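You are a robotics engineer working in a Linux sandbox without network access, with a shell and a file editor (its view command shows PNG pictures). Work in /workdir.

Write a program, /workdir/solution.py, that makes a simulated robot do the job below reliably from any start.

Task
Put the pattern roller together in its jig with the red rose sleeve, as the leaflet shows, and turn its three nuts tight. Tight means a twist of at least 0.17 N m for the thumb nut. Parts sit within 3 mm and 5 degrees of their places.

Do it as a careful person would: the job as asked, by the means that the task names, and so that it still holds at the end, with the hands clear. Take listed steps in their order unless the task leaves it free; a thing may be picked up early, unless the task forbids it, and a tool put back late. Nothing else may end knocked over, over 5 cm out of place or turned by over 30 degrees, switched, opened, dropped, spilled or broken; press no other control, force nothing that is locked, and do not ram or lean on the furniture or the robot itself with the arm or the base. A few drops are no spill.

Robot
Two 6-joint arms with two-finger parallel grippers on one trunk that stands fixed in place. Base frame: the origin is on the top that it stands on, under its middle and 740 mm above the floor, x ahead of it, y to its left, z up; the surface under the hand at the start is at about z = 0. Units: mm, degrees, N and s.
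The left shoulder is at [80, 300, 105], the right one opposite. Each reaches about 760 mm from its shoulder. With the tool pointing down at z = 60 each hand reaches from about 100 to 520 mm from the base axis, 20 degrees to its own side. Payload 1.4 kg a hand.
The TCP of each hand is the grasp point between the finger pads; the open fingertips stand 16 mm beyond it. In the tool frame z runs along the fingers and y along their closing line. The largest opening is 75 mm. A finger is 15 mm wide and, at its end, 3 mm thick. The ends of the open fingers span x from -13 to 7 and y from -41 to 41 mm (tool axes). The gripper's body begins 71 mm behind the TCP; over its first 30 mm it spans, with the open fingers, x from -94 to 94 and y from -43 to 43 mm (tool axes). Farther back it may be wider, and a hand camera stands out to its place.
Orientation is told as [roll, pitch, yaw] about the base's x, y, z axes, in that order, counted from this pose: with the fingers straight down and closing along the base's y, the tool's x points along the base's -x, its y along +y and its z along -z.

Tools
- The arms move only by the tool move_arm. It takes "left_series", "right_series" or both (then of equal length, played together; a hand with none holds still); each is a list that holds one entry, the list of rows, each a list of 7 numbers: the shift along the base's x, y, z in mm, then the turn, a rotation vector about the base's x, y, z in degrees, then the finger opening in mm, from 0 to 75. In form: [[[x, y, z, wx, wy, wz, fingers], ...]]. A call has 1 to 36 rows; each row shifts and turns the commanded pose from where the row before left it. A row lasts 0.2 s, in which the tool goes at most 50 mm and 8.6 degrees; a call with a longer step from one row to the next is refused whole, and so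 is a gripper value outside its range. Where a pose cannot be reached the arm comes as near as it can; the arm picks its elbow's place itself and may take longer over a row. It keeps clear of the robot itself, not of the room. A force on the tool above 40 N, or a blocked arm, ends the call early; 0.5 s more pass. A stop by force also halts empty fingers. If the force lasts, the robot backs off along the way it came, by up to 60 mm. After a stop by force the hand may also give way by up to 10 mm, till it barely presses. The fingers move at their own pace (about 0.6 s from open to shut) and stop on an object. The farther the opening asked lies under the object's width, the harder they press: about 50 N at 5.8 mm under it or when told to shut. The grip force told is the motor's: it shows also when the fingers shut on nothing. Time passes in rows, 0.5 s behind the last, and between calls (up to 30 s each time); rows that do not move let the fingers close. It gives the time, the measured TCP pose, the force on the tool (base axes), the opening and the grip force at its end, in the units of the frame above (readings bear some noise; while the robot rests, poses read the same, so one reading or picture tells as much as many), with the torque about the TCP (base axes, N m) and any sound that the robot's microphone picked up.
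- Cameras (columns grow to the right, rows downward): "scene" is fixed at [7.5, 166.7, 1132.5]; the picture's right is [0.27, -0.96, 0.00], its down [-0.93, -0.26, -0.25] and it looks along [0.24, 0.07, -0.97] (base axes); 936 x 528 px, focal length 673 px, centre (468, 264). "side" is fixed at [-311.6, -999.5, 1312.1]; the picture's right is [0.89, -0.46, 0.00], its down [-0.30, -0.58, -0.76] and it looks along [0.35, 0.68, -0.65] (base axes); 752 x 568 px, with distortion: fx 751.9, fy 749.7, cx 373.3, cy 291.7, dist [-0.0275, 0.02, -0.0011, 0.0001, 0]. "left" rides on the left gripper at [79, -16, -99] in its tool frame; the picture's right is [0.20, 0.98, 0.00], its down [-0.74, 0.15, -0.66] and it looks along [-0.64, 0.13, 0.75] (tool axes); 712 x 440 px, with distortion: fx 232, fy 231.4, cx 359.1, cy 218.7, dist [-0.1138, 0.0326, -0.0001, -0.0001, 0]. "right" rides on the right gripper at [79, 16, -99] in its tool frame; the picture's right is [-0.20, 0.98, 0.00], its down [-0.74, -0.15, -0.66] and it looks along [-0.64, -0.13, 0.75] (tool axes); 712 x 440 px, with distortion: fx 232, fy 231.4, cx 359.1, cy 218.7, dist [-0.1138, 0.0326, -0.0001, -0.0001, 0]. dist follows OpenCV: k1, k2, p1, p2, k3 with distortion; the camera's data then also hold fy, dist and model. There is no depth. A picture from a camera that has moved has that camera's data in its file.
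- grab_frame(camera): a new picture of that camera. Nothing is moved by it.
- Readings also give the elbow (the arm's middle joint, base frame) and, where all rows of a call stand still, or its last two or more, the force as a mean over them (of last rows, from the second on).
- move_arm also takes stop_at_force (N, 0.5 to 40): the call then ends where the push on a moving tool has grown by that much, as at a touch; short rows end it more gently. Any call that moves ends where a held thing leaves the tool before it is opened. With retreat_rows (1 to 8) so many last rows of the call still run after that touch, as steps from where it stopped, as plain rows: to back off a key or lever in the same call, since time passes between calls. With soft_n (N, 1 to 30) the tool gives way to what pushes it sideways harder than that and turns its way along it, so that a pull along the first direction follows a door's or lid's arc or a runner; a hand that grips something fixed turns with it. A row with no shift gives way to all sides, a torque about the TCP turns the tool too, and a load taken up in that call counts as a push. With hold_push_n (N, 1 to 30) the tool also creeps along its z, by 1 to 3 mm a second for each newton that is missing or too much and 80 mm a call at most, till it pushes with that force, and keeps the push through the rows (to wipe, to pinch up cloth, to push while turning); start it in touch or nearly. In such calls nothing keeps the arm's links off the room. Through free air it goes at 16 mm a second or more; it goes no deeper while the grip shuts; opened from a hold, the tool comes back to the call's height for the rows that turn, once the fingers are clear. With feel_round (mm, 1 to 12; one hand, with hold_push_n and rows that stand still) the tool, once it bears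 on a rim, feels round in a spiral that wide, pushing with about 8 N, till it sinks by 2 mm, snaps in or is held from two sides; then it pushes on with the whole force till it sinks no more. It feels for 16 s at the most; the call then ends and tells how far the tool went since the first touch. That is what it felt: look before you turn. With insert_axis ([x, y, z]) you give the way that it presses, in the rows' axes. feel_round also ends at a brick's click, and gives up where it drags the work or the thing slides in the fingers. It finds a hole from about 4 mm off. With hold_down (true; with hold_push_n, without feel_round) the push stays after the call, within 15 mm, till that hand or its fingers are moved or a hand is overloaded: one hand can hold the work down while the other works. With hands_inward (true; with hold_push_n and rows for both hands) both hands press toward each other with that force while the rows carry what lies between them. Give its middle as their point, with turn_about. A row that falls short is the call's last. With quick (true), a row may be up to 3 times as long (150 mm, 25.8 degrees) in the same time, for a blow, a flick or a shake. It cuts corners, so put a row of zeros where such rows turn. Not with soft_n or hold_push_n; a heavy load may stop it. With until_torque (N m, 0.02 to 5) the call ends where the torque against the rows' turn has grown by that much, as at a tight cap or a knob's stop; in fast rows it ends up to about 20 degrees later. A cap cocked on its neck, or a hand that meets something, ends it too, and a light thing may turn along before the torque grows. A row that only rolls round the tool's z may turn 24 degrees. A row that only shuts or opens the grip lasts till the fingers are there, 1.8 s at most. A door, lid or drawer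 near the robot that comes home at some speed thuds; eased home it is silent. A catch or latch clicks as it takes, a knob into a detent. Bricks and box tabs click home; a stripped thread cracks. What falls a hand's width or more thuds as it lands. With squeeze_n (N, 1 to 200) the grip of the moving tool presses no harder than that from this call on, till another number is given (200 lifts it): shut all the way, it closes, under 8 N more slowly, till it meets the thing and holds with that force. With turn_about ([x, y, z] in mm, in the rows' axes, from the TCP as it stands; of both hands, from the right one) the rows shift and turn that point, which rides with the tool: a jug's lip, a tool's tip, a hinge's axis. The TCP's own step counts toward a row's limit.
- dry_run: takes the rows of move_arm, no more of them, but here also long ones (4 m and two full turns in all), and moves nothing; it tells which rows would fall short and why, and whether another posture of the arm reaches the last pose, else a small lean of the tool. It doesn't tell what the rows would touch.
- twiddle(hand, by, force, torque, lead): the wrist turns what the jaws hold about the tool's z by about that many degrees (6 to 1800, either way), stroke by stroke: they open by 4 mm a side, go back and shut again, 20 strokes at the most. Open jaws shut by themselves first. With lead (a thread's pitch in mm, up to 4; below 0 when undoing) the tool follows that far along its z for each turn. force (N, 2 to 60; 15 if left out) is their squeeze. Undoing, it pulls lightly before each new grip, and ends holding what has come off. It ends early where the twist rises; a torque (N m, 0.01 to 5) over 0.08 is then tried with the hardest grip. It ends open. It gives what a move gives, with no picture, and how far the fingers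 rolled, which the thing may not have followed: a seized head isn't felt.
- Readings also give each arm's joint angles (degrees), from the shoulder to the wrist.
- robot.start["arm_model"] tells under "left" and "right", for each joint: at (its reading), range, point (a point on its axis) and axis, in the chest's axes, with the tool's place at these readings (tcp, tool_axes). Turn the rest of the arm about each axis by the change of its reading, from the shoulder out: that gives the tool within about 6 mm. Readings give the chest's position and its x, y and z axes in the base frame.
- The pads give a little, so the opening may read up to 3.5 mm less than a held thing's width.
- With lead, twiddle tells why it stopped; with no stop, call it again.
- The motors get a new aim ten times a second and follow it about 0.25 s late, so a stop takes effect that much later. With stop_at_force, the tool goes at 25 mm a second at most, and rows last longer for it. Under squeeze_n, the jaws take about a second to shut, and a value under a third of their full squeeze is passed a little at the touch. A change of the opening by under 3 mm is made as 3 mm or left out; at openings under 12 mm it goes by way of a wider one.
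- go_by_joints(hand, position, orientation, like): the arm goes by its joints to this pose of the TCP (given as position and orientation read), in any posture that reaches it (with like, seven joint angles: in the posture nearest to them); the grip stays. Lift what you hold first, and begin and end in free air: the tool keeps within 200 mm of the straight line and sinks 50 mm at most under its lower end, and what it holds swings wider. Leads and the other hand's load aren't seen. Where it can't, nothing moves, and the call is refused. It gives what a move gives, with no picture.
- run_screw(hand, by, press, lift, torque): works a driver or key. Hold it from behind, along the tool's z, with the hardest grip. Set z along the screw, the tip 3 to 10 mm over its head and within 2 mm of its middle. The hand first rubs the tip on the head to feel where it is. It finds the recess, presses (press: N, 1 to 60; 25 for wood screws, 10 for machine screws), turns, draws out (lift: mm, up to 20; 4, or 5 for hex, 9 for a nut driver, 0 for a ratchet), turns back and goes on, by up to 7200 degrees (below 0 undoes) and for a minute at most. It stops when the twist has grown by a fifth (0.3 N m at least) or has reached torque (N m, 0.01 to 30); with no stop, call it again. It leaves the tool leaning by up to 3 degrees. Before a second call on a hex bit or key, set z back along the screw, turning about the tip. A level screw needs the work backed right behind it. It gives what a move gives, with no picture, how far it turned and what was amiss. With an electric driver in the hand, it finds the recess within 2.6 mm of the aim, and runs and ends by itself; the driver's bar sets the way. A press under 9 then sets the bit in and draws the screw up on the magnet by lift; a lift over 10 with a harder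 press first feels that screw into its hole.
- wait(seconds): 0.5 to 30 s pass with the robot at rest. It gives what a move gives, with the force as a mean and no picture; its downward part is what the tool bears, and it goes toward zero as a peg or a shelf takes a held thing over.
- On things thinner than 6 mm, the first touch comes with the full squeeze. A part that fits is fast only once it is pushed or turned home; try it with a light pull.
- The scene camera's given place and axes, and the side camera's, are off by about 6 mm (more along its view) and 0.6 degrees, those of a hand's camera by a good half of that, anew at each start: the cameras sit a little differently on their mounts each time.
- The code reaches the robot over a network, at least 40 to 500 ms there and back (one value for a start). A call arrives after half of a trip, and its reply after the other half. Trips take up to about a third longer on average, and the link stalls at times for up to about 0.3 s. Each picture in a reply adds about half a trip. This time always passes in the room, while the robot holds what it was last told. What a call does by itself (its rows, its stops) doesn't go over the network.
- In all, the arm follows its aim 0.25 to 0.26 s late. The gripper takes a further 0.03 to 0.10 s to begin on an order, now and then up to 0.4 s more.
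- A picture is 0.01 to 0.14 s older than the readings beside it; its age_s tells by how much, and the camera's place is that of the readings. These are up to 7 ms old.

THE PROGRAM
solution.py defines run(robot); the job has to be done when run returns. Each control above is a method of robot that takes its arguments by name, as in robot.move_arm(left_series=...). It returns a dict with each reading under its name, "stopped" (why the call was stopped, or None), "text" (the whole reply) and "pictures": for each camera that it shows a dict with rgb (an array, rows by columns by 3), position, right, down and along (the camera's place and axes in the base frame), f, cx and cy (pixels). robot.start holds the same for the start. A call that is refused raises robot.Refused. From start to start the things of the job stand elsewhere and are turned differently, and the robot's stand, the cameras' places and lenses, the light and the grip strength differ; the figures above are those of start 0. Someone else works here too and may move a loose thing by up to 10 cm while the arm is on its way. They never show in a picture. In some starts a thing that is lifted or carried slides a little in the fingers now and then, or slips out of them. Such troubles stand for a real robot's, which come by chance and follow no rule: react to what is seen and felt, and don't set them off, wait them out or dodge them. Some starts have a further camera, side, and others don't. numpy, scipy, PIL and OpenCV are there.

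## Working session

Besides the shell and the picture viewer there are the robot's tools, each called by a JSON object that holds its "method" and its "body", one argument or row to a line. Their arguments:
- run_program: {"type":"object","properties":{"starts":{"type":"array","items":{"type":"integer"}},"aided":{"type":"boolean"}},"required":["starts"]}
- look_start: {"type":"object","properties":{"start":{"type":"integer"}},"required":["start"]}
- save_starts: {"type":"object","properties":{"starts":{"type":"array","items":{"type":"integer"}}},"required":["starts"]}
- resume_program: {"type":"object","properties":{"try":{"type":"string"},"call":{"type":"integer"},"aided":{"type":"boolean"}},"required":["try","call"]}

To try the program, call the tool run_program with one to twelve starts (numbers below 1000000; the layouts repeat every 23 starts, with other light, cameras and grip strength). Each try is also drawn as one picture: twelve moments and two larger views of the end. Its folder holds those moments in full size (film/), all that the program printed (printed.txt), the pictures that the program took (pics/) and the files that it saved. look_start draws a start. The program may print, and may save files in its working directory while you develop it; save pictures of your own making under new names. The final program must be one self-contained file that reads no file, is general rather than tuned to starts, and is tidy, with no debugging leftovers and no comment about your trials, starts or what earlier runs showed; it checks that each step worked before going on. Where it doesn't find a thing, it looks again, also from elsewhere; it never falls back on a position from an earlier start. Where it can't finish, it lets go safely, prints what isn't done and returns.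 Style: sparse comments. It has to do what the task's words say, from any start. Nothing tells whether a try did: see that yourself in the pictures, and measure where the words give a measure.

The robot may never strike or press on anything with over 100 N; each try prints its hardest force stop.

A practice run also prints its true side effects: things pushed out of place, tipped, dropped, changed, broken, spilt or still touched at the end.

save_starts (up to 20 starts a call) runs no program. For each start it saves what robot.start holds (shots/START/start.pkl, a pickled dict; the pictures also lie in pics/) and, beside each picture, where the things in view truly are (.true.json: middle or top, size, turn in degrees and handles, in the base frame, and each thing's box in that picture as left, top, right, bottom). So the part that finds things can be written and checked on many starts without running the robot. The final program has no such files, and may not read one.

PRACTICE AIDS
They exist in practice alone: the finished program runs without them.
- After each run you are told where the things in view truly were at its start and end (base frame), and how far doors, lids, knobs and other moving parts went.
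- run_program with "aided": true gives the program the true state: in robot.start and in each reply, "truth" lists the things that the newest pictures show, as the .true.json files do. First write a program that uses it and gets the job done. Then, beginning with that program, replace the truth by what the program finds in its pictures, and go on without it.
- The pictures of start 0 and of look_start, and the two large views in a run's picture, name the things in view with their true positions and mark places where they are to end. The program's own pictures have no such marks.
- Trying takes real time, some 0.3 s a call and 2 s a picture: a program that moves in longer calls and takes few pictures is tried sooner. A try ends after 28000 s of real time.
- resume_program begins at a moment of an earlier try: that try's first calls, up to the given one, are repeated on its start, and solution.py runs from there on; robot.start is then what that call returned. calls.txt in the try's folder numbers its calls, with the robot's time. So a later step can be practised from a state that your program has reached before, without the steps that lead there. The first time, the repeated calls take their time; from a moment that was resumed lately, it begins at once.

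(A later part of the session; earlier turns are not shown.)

View /workdir/pics/m0.png

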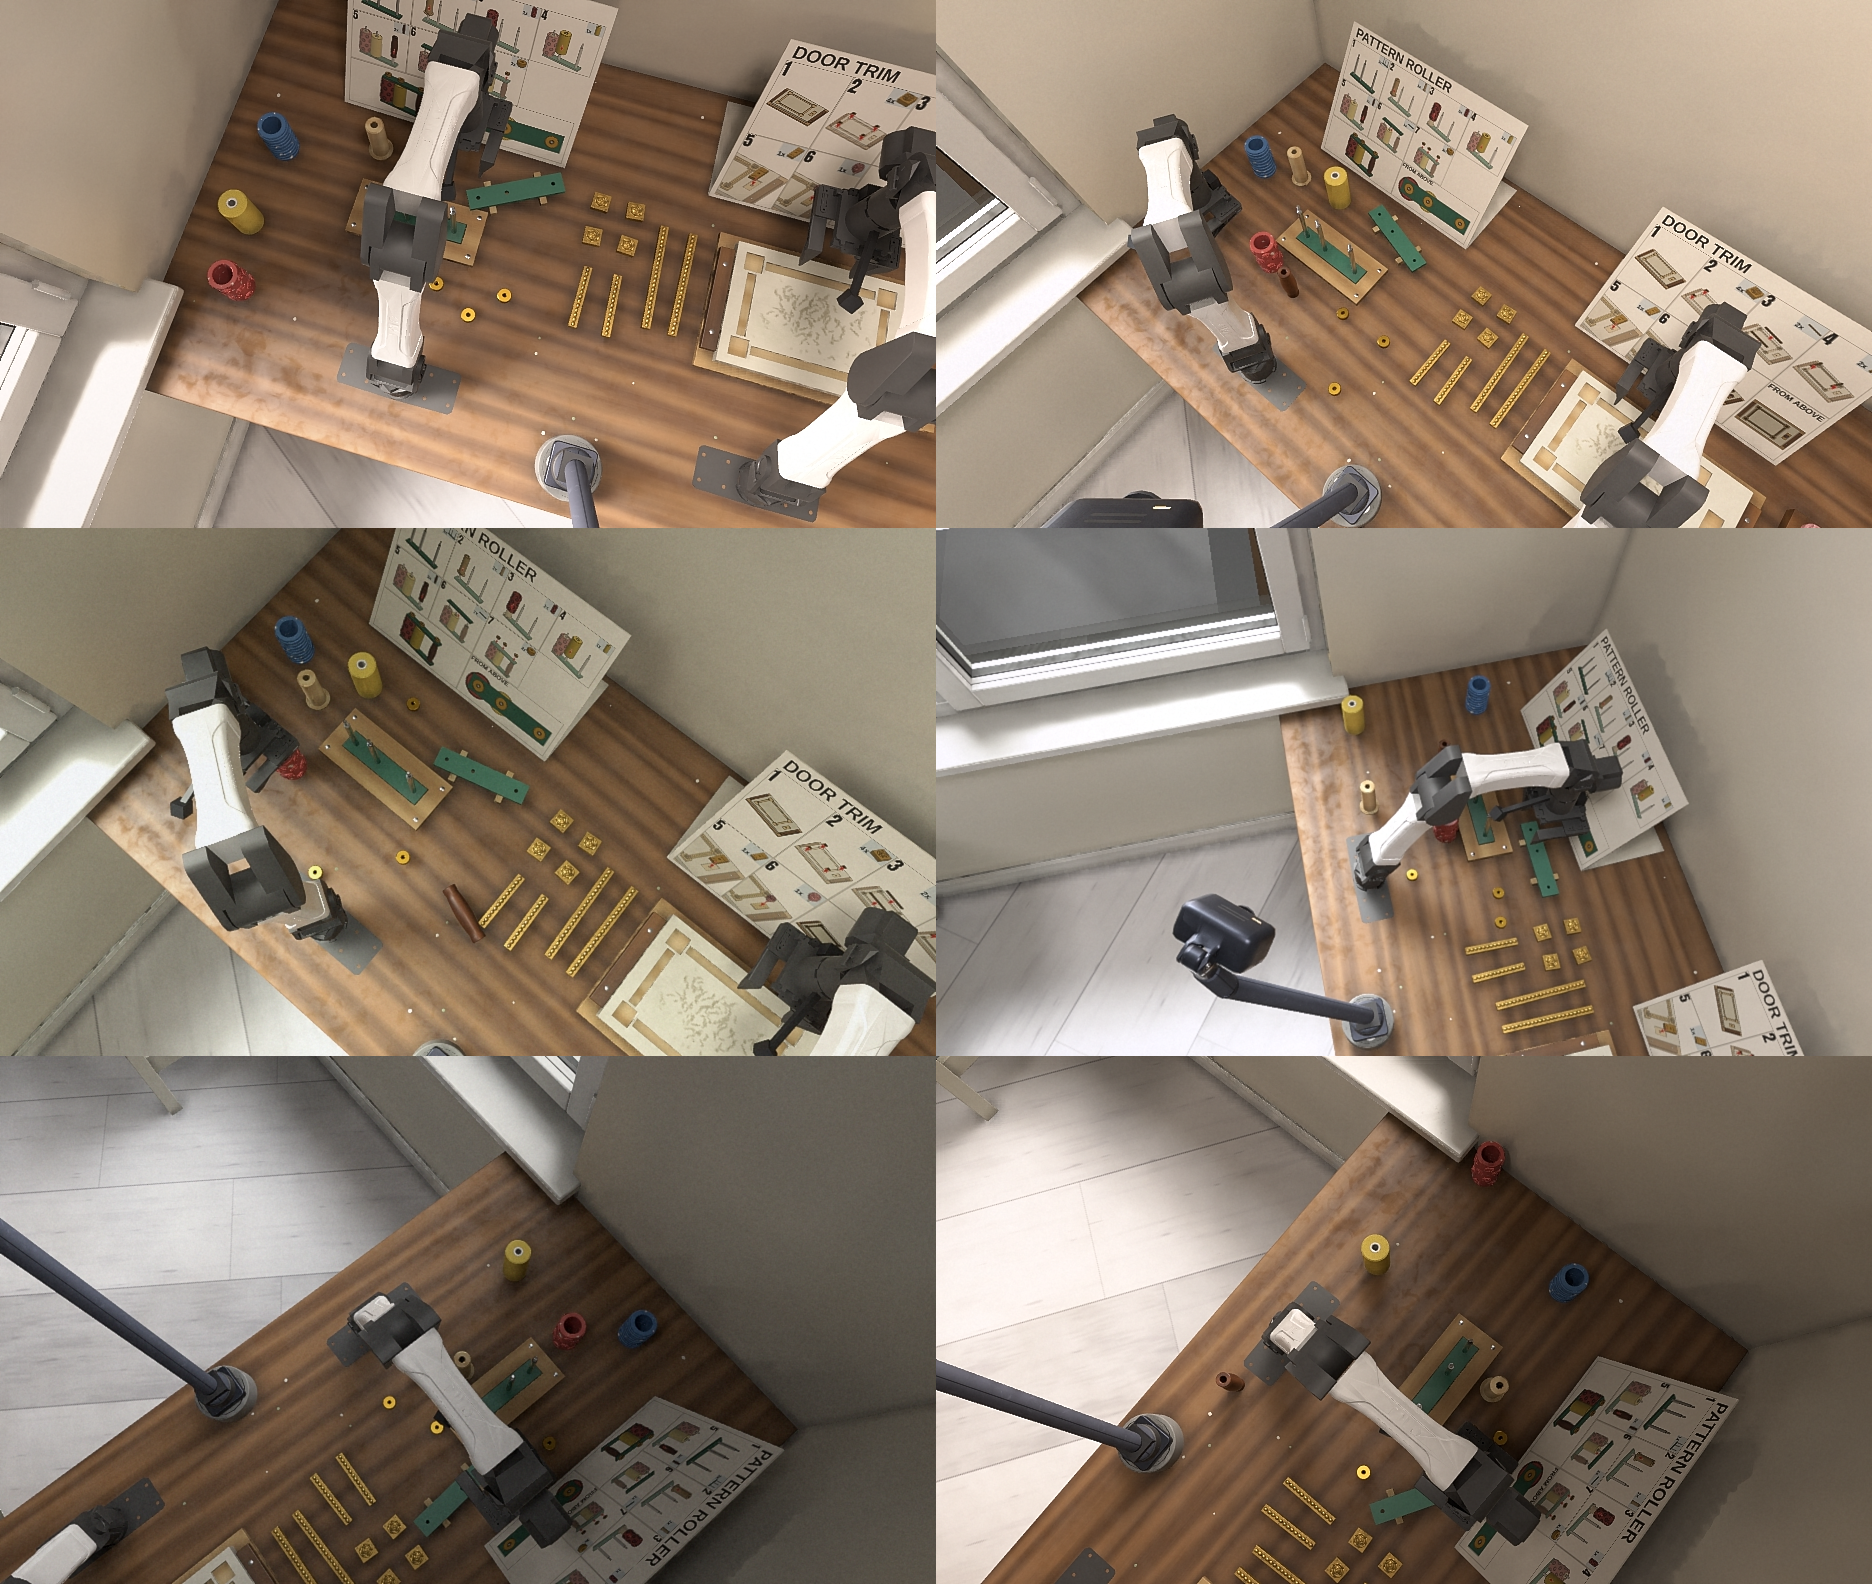

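View /workdir/pics/m1.png

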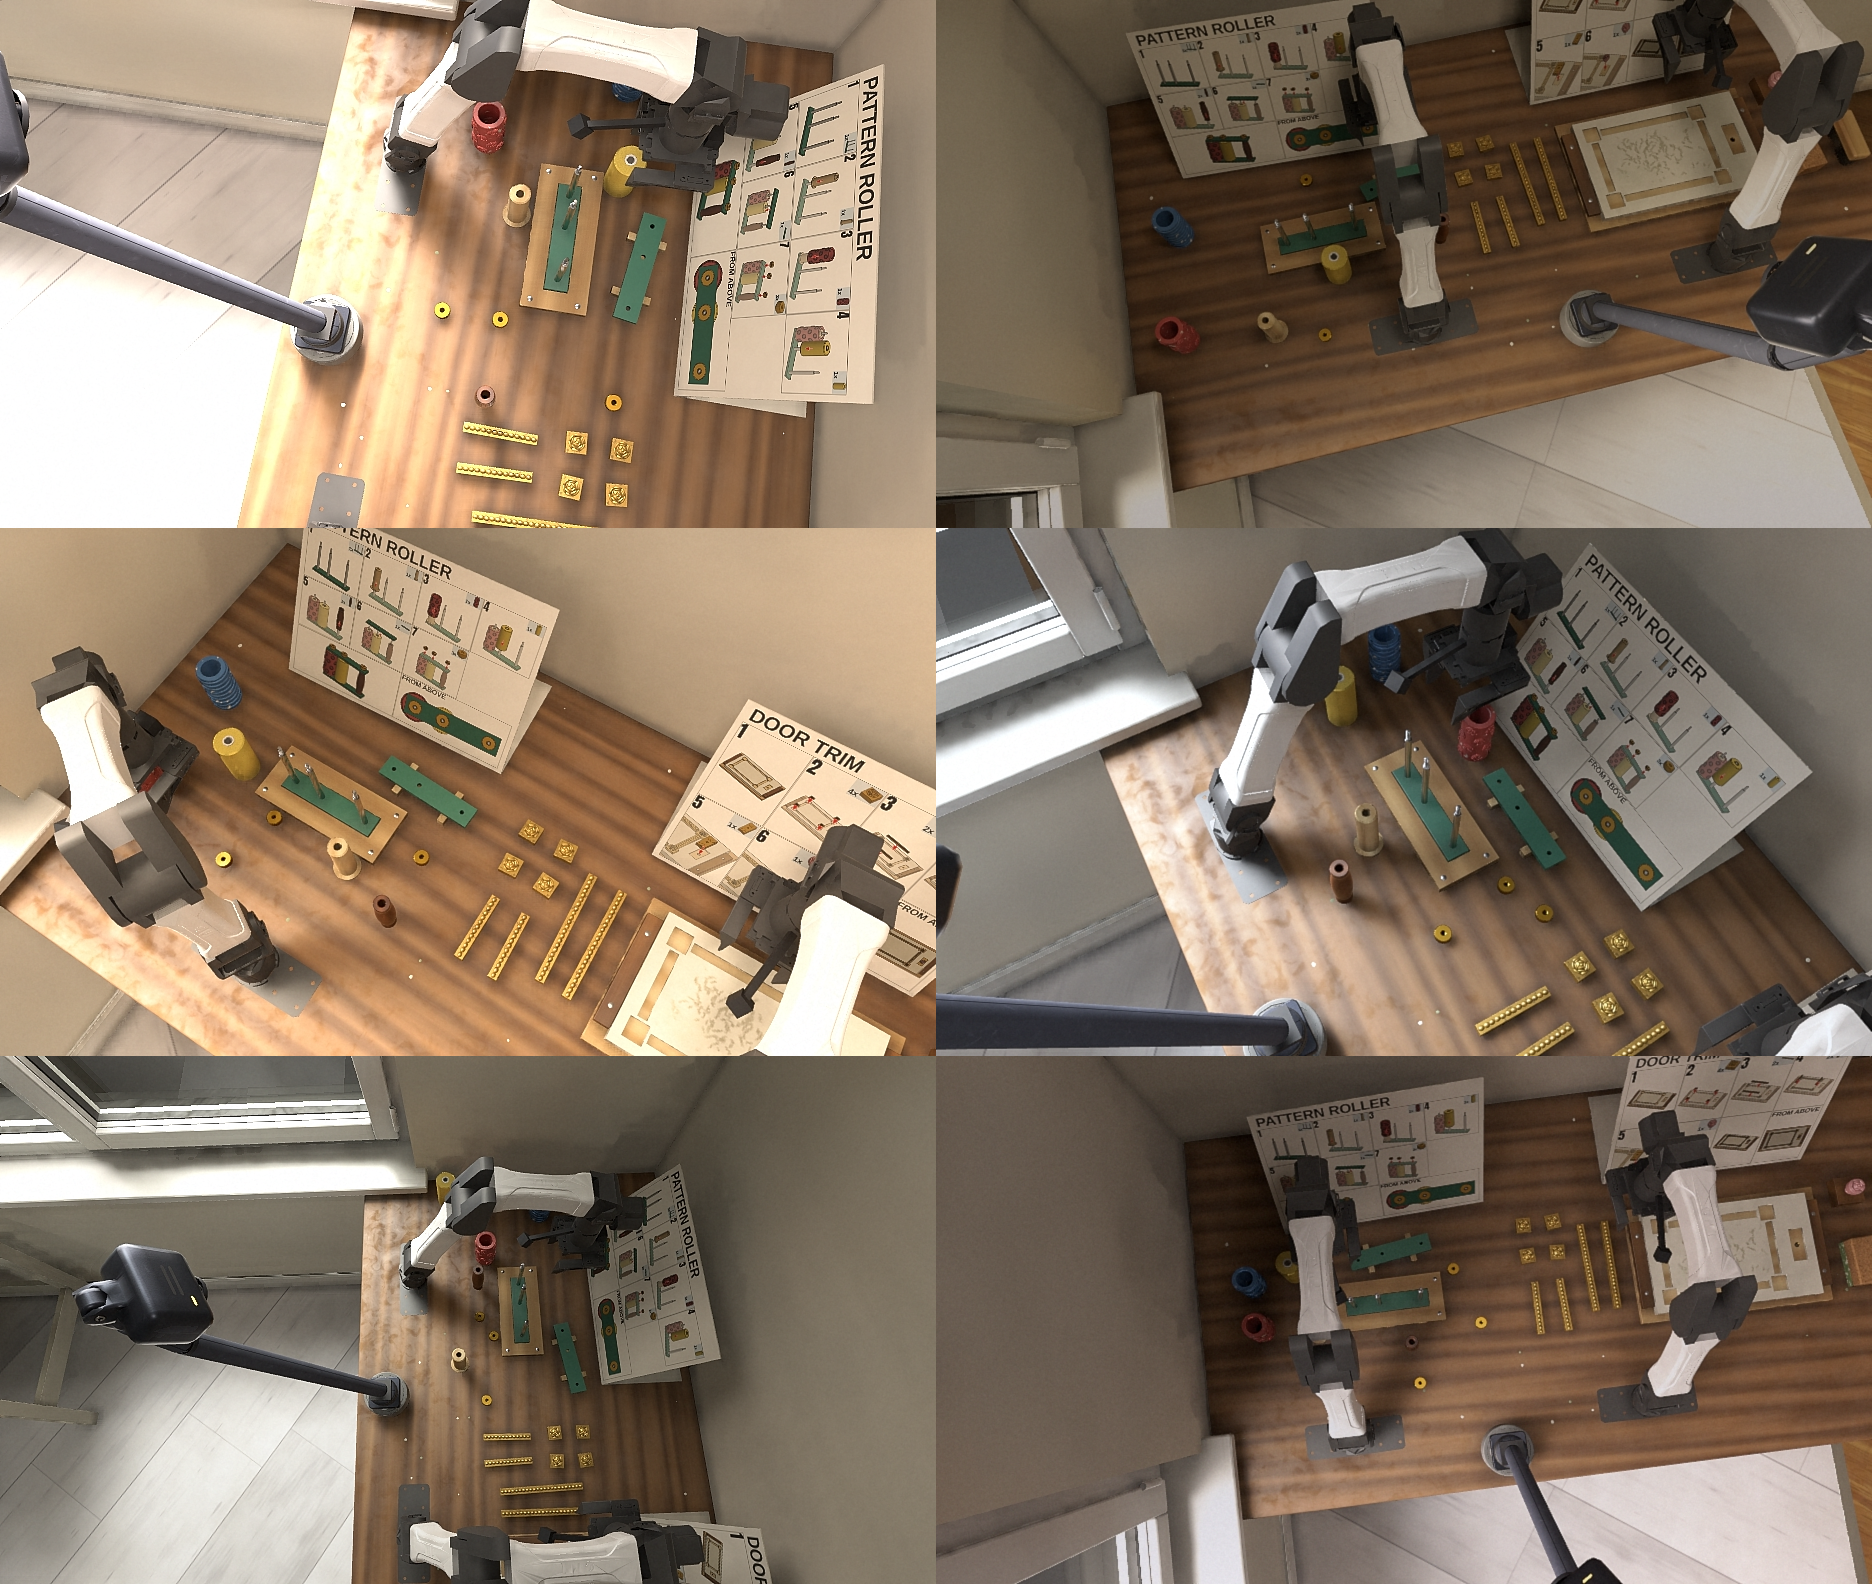

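View /workdir/pics/m2.png

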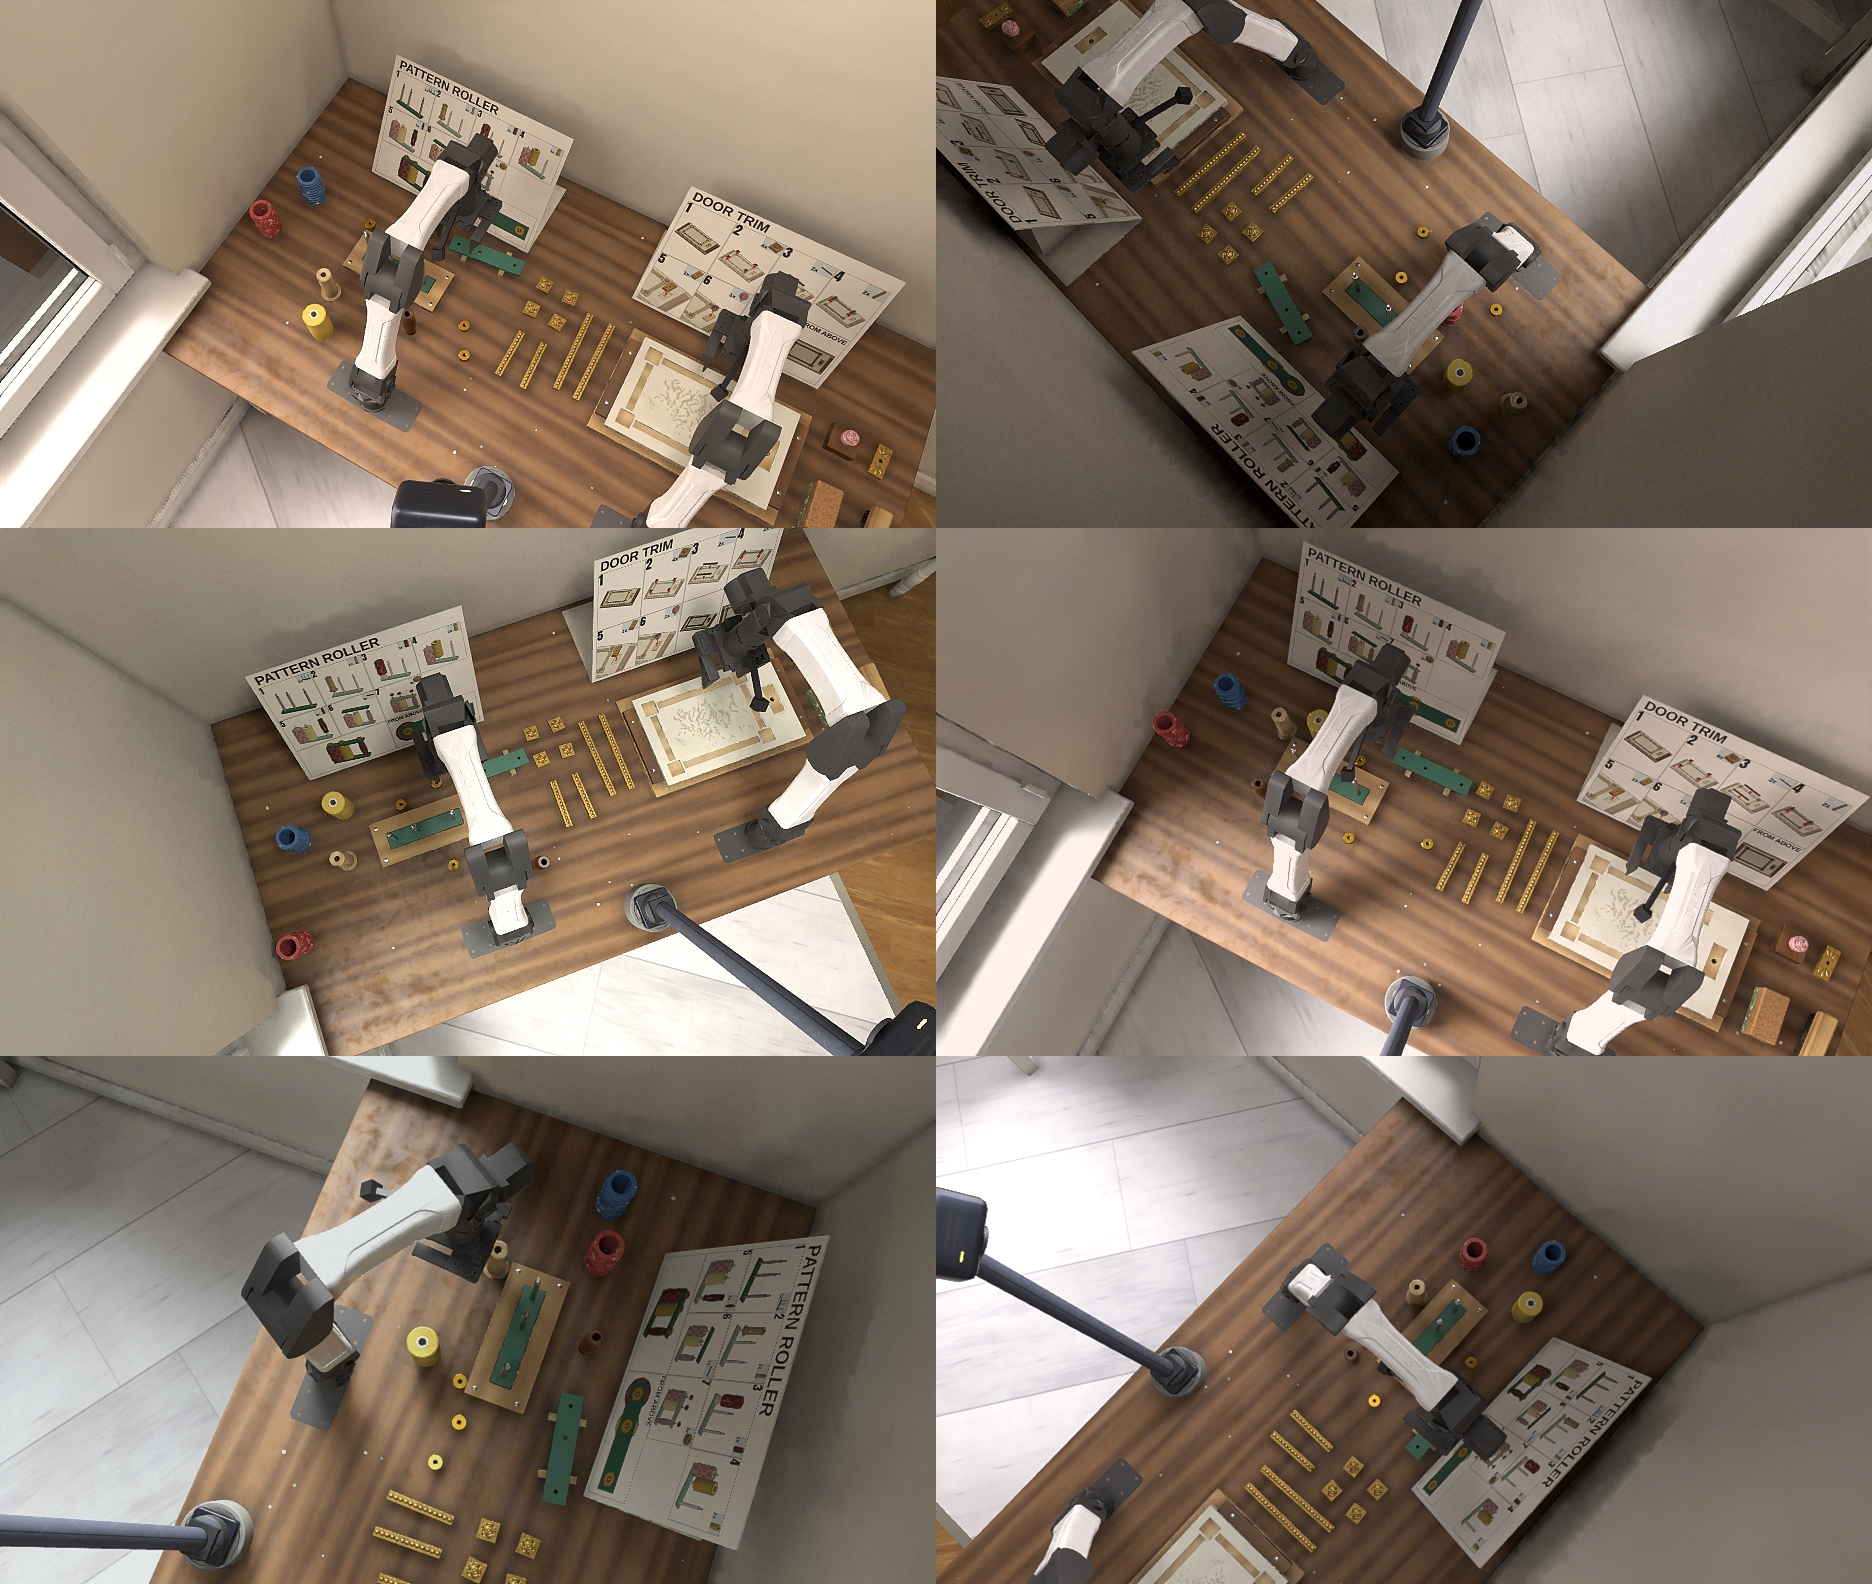

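View /workdir/pics/m3.png

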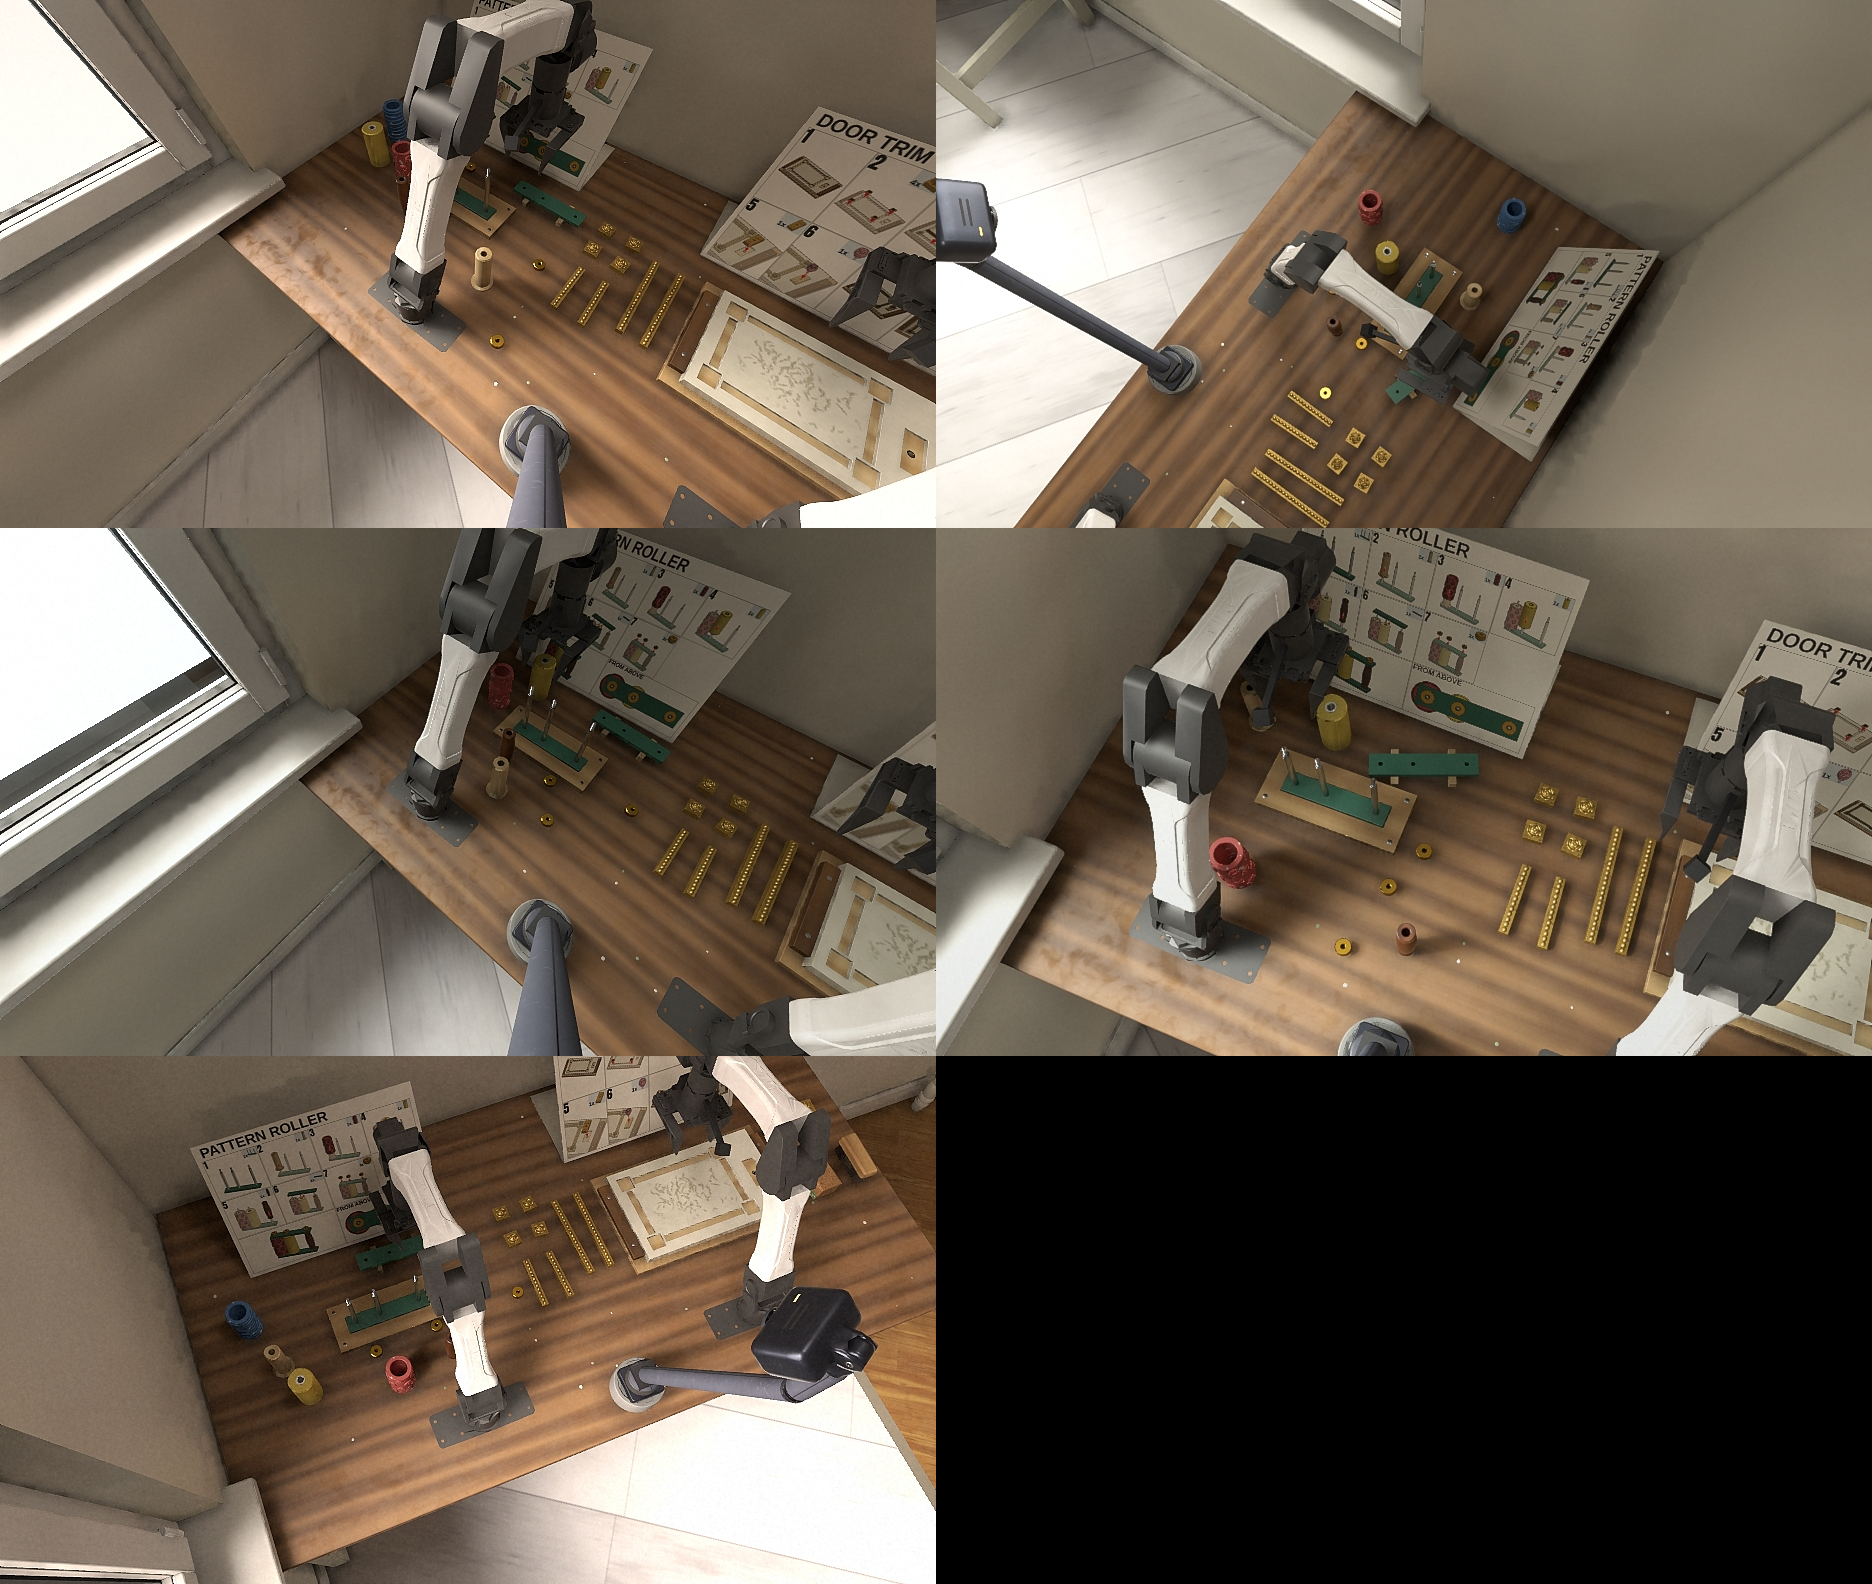

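```bash
cd /workdir; python3 -c "
import cv2,numpy as np
im=cv2.imread('shots/6/pics/000_scene.png')
M=cv2.getPerspectiveTransform(np.float32([[884,64],[873,404],[674,396],[712,106]]),np.float32([[0,0],[1400,0],[1400,1000],[0,1000]]))
a=cv2.warpPerspective(im,M,(1400,1000),flags=cv2.INTER_CUBIC)
cv2.imwrite('pics/leaf.png',a)
"
```

```text
(no output)
```

View /workdir/pics/leaf.png

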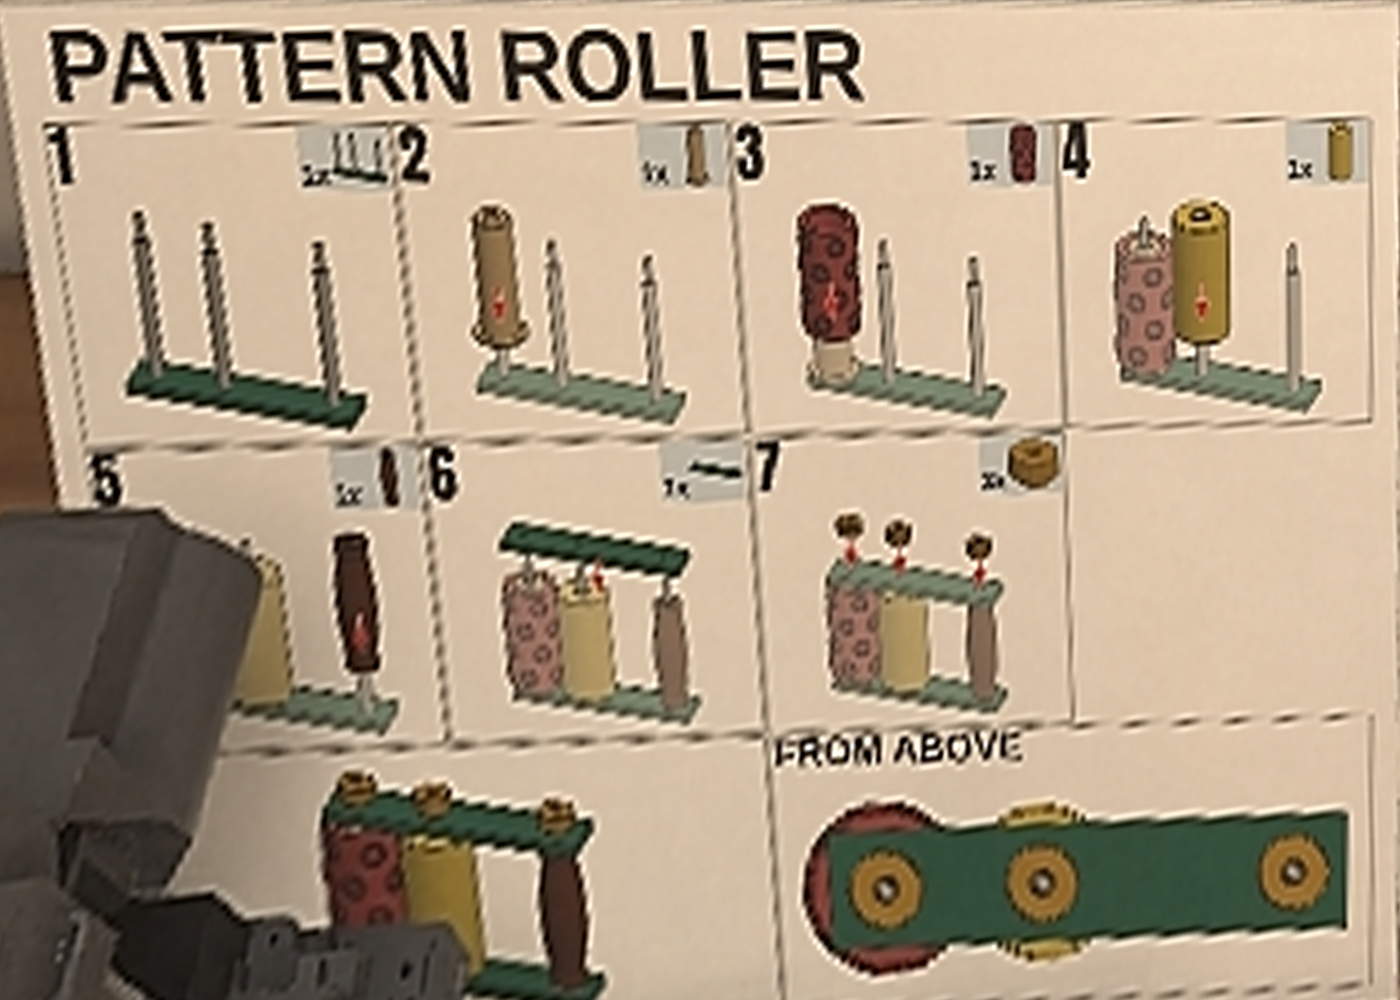

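{"method": "look_start", "body": {
  "start": 2
}}

```text
time: 0.0
left_position: [159.1, 538.7, 125.7]
left_orientation: [0.2, -0.1, 0.2]
left_wrist_force: [0.9, 0.3, -0.9]
left_moment: [0.01, 0.01, 0.01]
left_grip_width: 74.9
left_finger_force: 0.1
left_joint angles: [-59.0, 1.2, 0.0, 103.3, 75.4, 90.0, -58.8]
left_elbow: [73.0, 321.9, 368.9]
right_position: [399.4, -297.7, 130.3]
right_orientation: [0.1, -0.3, -0.2]
right_wrist_force: [-0.1, -0.2, -0.4]
right_moment: [0.01, 0.0, 0.0]
right_grip_width: 74.9
right_finger_force: 0.1
right_joint angles: [0.2, 25.0, 0.0, 72.8, 82.0, 89.9, 0.4]
right_elbow: [192.1, -299.0, 343.9]
chest position: [0.1, 0.0, 104.9]
chest axes: [[1.0, 0.0, 0.0], [0.0, 1.0, 0.0], [0.0, 0.0, 1.0]]
pictures: runs/003_start2/pics/000_scene.png, runs/003_start2/pics/000_right.png, runs/003_start2/pics/000_left.png, runs/003_start2/pics/000_side.png
```

View /workdir/runs/003_start2/pics/000_scene.png

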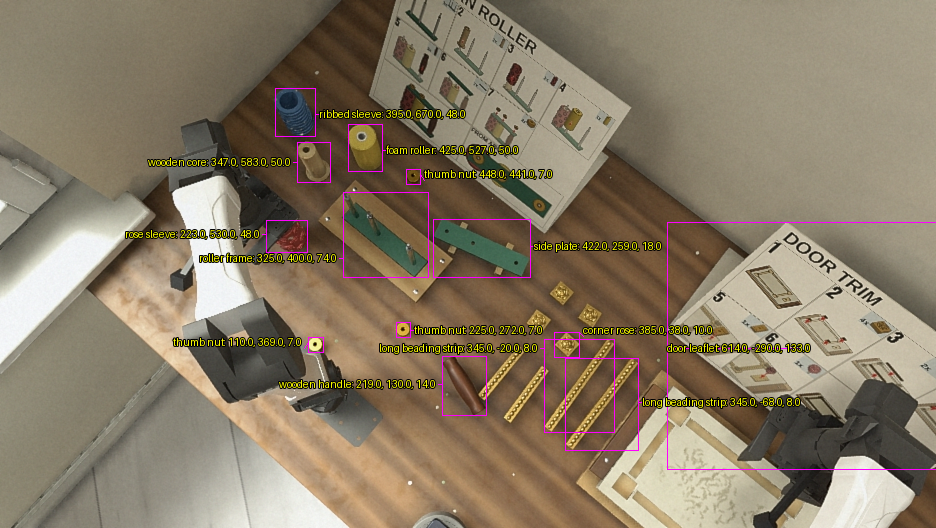

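View /workdir/runs/003_start2/pics/000_left.png

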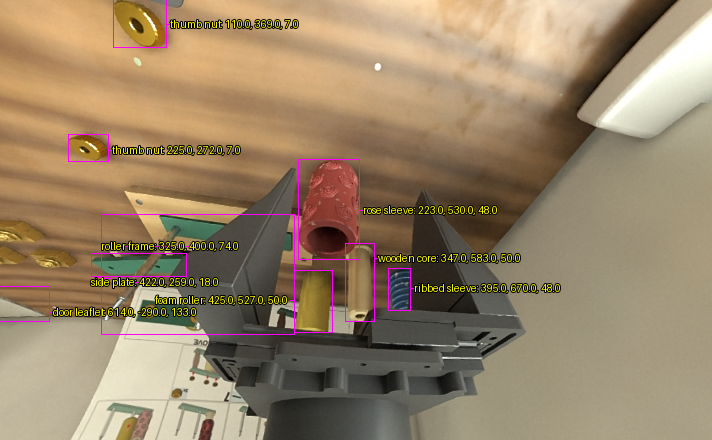

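```bash
cd /workdir; cat shots/2/pics/*.true.json | python3 -c "
import sys,re
print(re.findall(r'\{\"name\": \"wooden handle[^}]*\}',sys.stdin.read()))"; python3 -c "
import pickle
for s in range(23):
    st=pickle.load(open(f'shots/{s}/start.pkl','rb'))
    p=st['pictures']
    print(s,[ (c,p[c]['rgb'].shape[:2],round(p[c]['f']),p[c].get('dist',[0])[0], p[c].get('model')) for c in p], p['side']['position'])
"
```

```text
['{"name": "wooden handle", "centre": [219.0, 130.0, 14.0], "size": [29.0, 29.0, 102.0], "yaw": -19.0, "tilt": 90, "foot_top_z": [-4.0, 32.0]}', '{"name": "wooden handle", "centre": [219.0, 130.0, 14.0], "size": [29.0, 29.0, 102.0], "yaw": -19.0, "tilt": 90, "foot_top_z": [-4.0, 32.0]}', '{"name": "wooden handle", "centre": [219.0, 130.0, 14.0], "size": [29.0, 29.0, 102.0], "yaw": -19.0, "tilt": 90, "foot_top_z": [-4.0, 32.0], "box": [442, 356, 486, 415]}', '{"name": "wooden handle", "centre": [219.0, 130.0, 14.0], "size": [29.0, 29.0, 102.0], "yaw": -19.0, "tilt": 90, "foot_top_z": [-4.0, 32.0], "box": [323, 355, 346, 412]}']
0 [('scene', (528, 936), 673, 0, None), ('right', (440, 712), 232, np.float64(-0.1138), 'radial'), ('left', (440, 712), 232, np.float64(-0.1138), 'radial'), ('side', (568, 752), 752, np.float64(-0.0275), 'radial')] [-311.6 -999.5 1312.1]
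1 [('scene', (528, 936), 578, 0, None), ('right', (440, 712), 232, np.float64(-0.1138), 'radial'), ('left', (440, 712), 232, np.float64(-0.1138), 'radial'), ('side', (568, 752), 752, np.float64(-0.0275), 'radial')] [ 445.4 -620.  1235.6]
2 [('scene', (528, 936), 663, 0, None), ('right', (440, 712), 232, np.float64(-0.1138), 'radial'), ('left', (440, 712), 232, np.float64(-0.1138), 'radial'), ('side', (568, 752), 665, np.float64(-0.0275), 'radial')] [ -48.6 -523.6  785.2]
3 [('scene', (528, 936), 725, 0, None), ('right', (440, 712), 232, np.float64(-0.1138), 'radial'), ('left', (440, 712), 232, np.float64(-0.1138), 'radial'), ('side', (568, 752), 592, np.float64(-0.0275), 'radial')] [-234.5 -718.1  338.8]
4 [('scene', (528, 936), 596, 0, None), ('right', (440, 712), 232, np.float64(-0.1138), 'radial'), ('left', (440, 712), 232, np.float64(-0.1138), 'radial'), ('side', (568, 752), 752, np.float64(-0.0275), 'radial')] [-108.1 -325.6  979. ]
5 [('scene', (528, 936), 678, 0, None), ('right', (440, 712), 232, np.float64(-0.1138), 'radial'), ('left', (440, 712), 232, np.float64(-0.1138), 'radial'), ('side', (568, 752), 752, np.float64(-0.0275), 'radial')] [-169.2 -343.6  966.7]
6 [('scene', (528, 936), 725, 0, None), ('right', (440, 712), 232, np.float64(-0.1138), 'radial'), ('left', (440, 712), 232, np.float64(-0.1138), 'radial'), ('side', (568, 752), 752, np.float64(-0.0275), 'radial')] [-268.4 -500.6  736.2]
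7 [('scene', (528, 936), 636, 0, None), ('right', (440, 712), 232, np.float64(-0.1138), 'radial'), ('left', (440, 712), 232, np.float64(-0.1138), 'radial'), ('side', (568, 752), 752, np.float64(-0.0275), 'radial')] [ -31.6 -768.8 1134.2]
8 [('scene', (528, 936), 725, 0, None), ('right', (440, 712), 232, np.float64(-0.1138), 'radial'), ('left', (440, 712), 232, np.float64(-0.1138), 'radial'), ('side', (568, 752), 752, np.float64(-0.0275), 'radial')] [ 443.3 -642.6 1176.4]
9 [('scene', (528, 936), 725, 0, None), ('right', (440, 712), 232, np.float64(-0.1138), 'radial'), ('left', (440, 712), 232, np.float64(-0.1138), 'radial'), ('side', (568, 752), 674, np.float64(-0.0275), 'radial')] [ 602.  -366.7  831.4]
10 [('scene', (528, 936), 463, 0, None), ('right', (440, 712), 232, np.float64(-0.1138), 'radial'), ('left', (440, 712), 232, np.float64(-0.1138), 'radial'), ('side', (568, 752), 752, np.float64(-0.0275), 'radial')] [-151.3  286.7 1430.8]
11 [('scene', (528, 936), 696, 0, None), ('right', (440, 712), 232, np.float64(-0.1138), 'radial'), ('left', (440, 712), 232, np.float64(-0.1138), 'radial'), ('side', (568, 752), 752, np.float64(-0.0275), 'radial')] [-508.5 -646.4  883.3]
12 [('scene', (528, 936), 725, 0, None), ('right', (440, 712), 232, np.float64(-0.1138), 'radial'), ('left', (440, 712), 232, np.float64(-0.1138), 'radial'), ('side', (568, 752), 752, np.float64(-0.0275), 'radial')] [-273.6 -387.9  847.4]
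13 [('scene', (528, 936), 725, 0, None), ('right', (440, 712), 232, np.float64(-0.1138), 'radial'), ('left', (440, 712), 232, np.float64(-0.1138), 'radial'), ('side', (568, 752), 752, np.float64(-0.0275), 'radial')] [-111.8 -772.2 1020.8]
14 [('scene', (528, 936), 531, 0, None), ('right', (440, 712), 232, np.float64(-0.1138), 'radial'), ('left', (440, 712), 232, np.float64(-0.1138), 'radial'), ('side', (568, 752), 623, np.float64(-0.0275), 'radial')] [-305.4 -584.1  352.3]
15 [('scene', (528, 936), 725, 0, None), ('right', (440, 712), 232, np.float64(-0.1138), 'radial'), ('left', (440, 712), 232, np.float64(-0.1138), 'radial'), ('side', (568, 752), 752, np.float64(-0.0275), 'radial')] [-450.1 -683.3  838.6]
16 [('scene', (528, 936), 725, 0, None), ('right', (440, 712), 232, np.float64(-0.1138), 'radial'), ('left', (440, 712), 232, np.float64(-0.1138), 'radial'), ('side', (568, 752), 752, np.float64(-0.0275), 'radial')] [-197.4 -362.8  904.1]
17 [('scene', (528, 936), 725, 0, None), ('right', (440, 712), 232, np.float64(-0.1138), 'radial'), ('left', (440, 712), 232, np.float64(-0.1138), 'radial'), ('side', (568, 752), 752, np.float64(-0.0275), 'radial')] [-241.3  740.4  737.2]
18 [('scene', (528, 936), 361, 0, None), ('right', (440, 712), 232, np.float64(-0.1138), 'radial'), ('left', (440, 712), 232, np.float64(-0.1138), 'radial'), ('side', (568, 752), 643, np.float64(-0.0275), 'radial')] [  34.  -554.2  779.2]
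19 [('scene', (528, 936), 725, 0, None), ('right', (440, 712), 232, np.float64(-0.1138), 'radial'), ('left', (440, 712), 232, np.float64(-0.1138), 'radial'), ('side', (568, 752), 752, np.float64(-0.0275), 'radial')] [-174.7 -421.5  887.4]
20 [('scene', (528, 936), 345, 0, None), ('right', (440, 712), 232, np.float64(-0.1138), 'radial'), ('left', (440, 712), 232, np.float64(-0.1138), 'radial'), ('side', (568, 752), 752, np.float64(-0.0275), 'radial')] [-323.  -498.1 1177.2]
21 [('scene', (528, 936), 725, 0, None), ('right', (440, 712), 232, np.float64(-0.1138), 'radial'), ('left', (440, 712), 232, np.float64(-0.1138), 'radial'), ('side', (568, 752), 666, np.float64(-0.0275), 'radial')] [-159.  -649.6  611.7]
22 [('scene', (528, 936), 725, 0, None), ('right', (440, 712), 232, np.float64(-0.1138), 'radial'), ('left', (440, 712), 232, np.float64(-0.1138), 'radial'), ('side', (568, 752), 752, np.float64(-0.0275), 'radial')] [-1391.2 -1942.   1039.3]
```

```bash
cd /workdir; cat > dev/base.py <<'E'
import numpy as np, pickle, time
from scipy.spatial.transform import Rotation as Rot
R0 = np.diag([-1., 1., -1.])
LOG = []
def rpy(o): return Rot.from_euler('xyz', o, degrees=True).as_matrix() @ R0
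class Arm:
    def __init__(s, robot, h='left'):
        s.r = robot; s.h = h; s.last = robot.start
        s.p = np.array(s.last[h+'_position']); s.R = rpy(s.last[h+'_orientation']); s.g = 75
    def note(s, tag, o):
        s.last = o
        d = dict(o); d['tag'] = tag; d['cmd'] = (s.p.copy(), s.R.copy()); LOG.append(d)
        h = s.h
        if h+'_position' in o:
            print(tag, 't', o['time'], 'cmd', s.p.round(1), 'pos', o[h+'_position'], o[h+'_orientation'], 'F', o[h+'_wrist_force'], 'M', o[h+'_moment'], 'w', o[h+'_grip_width'], o['stopped'], list(o.get('pictures') or []))
        return o
    def go(s, p, o=None, g=None, step=30, rot=7, tag='go', extra=0, **kw):
        p = np.array(p, float); R = s.R if o is None else rpy(o)
        if g is not None: s.g = g
        w = Rot.from_matrix(R @ s.R.T).as_rotvec(degrees=True); d = p - s.p
        n = int(max(1, np.ceil(np.linalg.norm(d)/step), np.ceil(np.linalg.norm(w)/rot)))
        rows = [[*(d/n), *(w/n), s.g]]*n + [[0,0,0,0,0,0,s.g]]*extra
        s.p, s.R = p, R
        for i in range(0, len(rows), 36):
            out = s.r.move_arm(**{s.h+'_series': [[list(map(float, r)) for r in rows[i:i+36]]]}, **kw)
        return s.note(tag, out)
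    def pic(s, cam, tag='pic'):
        return s.note(tag, s.r.grab_frame(camera=cam))
def save(): pickle.dump(LOG, open('log.pkl', 'wb'))
E
cat dev/base.py > solution.py; cat >> solution.py <<'E'
def run(robot):
    a = Arm(robot)
    print([k for k in dir(robot) if not k.startswith('_')])
    t=time.time()
    o = a.go(a.p+[0,0,100]); print(o['text']); print(time.time()-t)
    o = a.pic('left'); print(o['text']); print(time.time()-t)
    o = a.go([330,350,240]); 
    o = a.go([330,350,240]); 
    for i in range(4): a.go(a.p+[1,0,0])
    for i in range(4): a.go(a.p+[-1,0,0])
    for i in range(3): a.go(a.p+[0,2,0])
    for i in range(3): a.go(a.p+[0,0,2])
    o = robot.wait(seconds=1); print(o['text'])
    a.go([330,418,170],tag='v1'); a.pic('left')
    a.go([330,418,220],[0,0,45],tag='v2'); a.pic('left')
    a.go([330,350,220],[0,0,90],tag='v3'); a.pic('left')
    a.go([330,350,220],[0,0,0],tag='v4'); a.pic('left')
    a.go([330,350,220],[0,0,-90],tag='v5'); a.pic('left')
    a.go([300,350,220],[0,30,0],tag='v6'); a.pic('left')
    print(robot.dry_run(left_series=[[[0,0,200,0,-30,0,75]]])['text'])
    print(time.time()-t)
    save()
E
```

```text
(no output)
```

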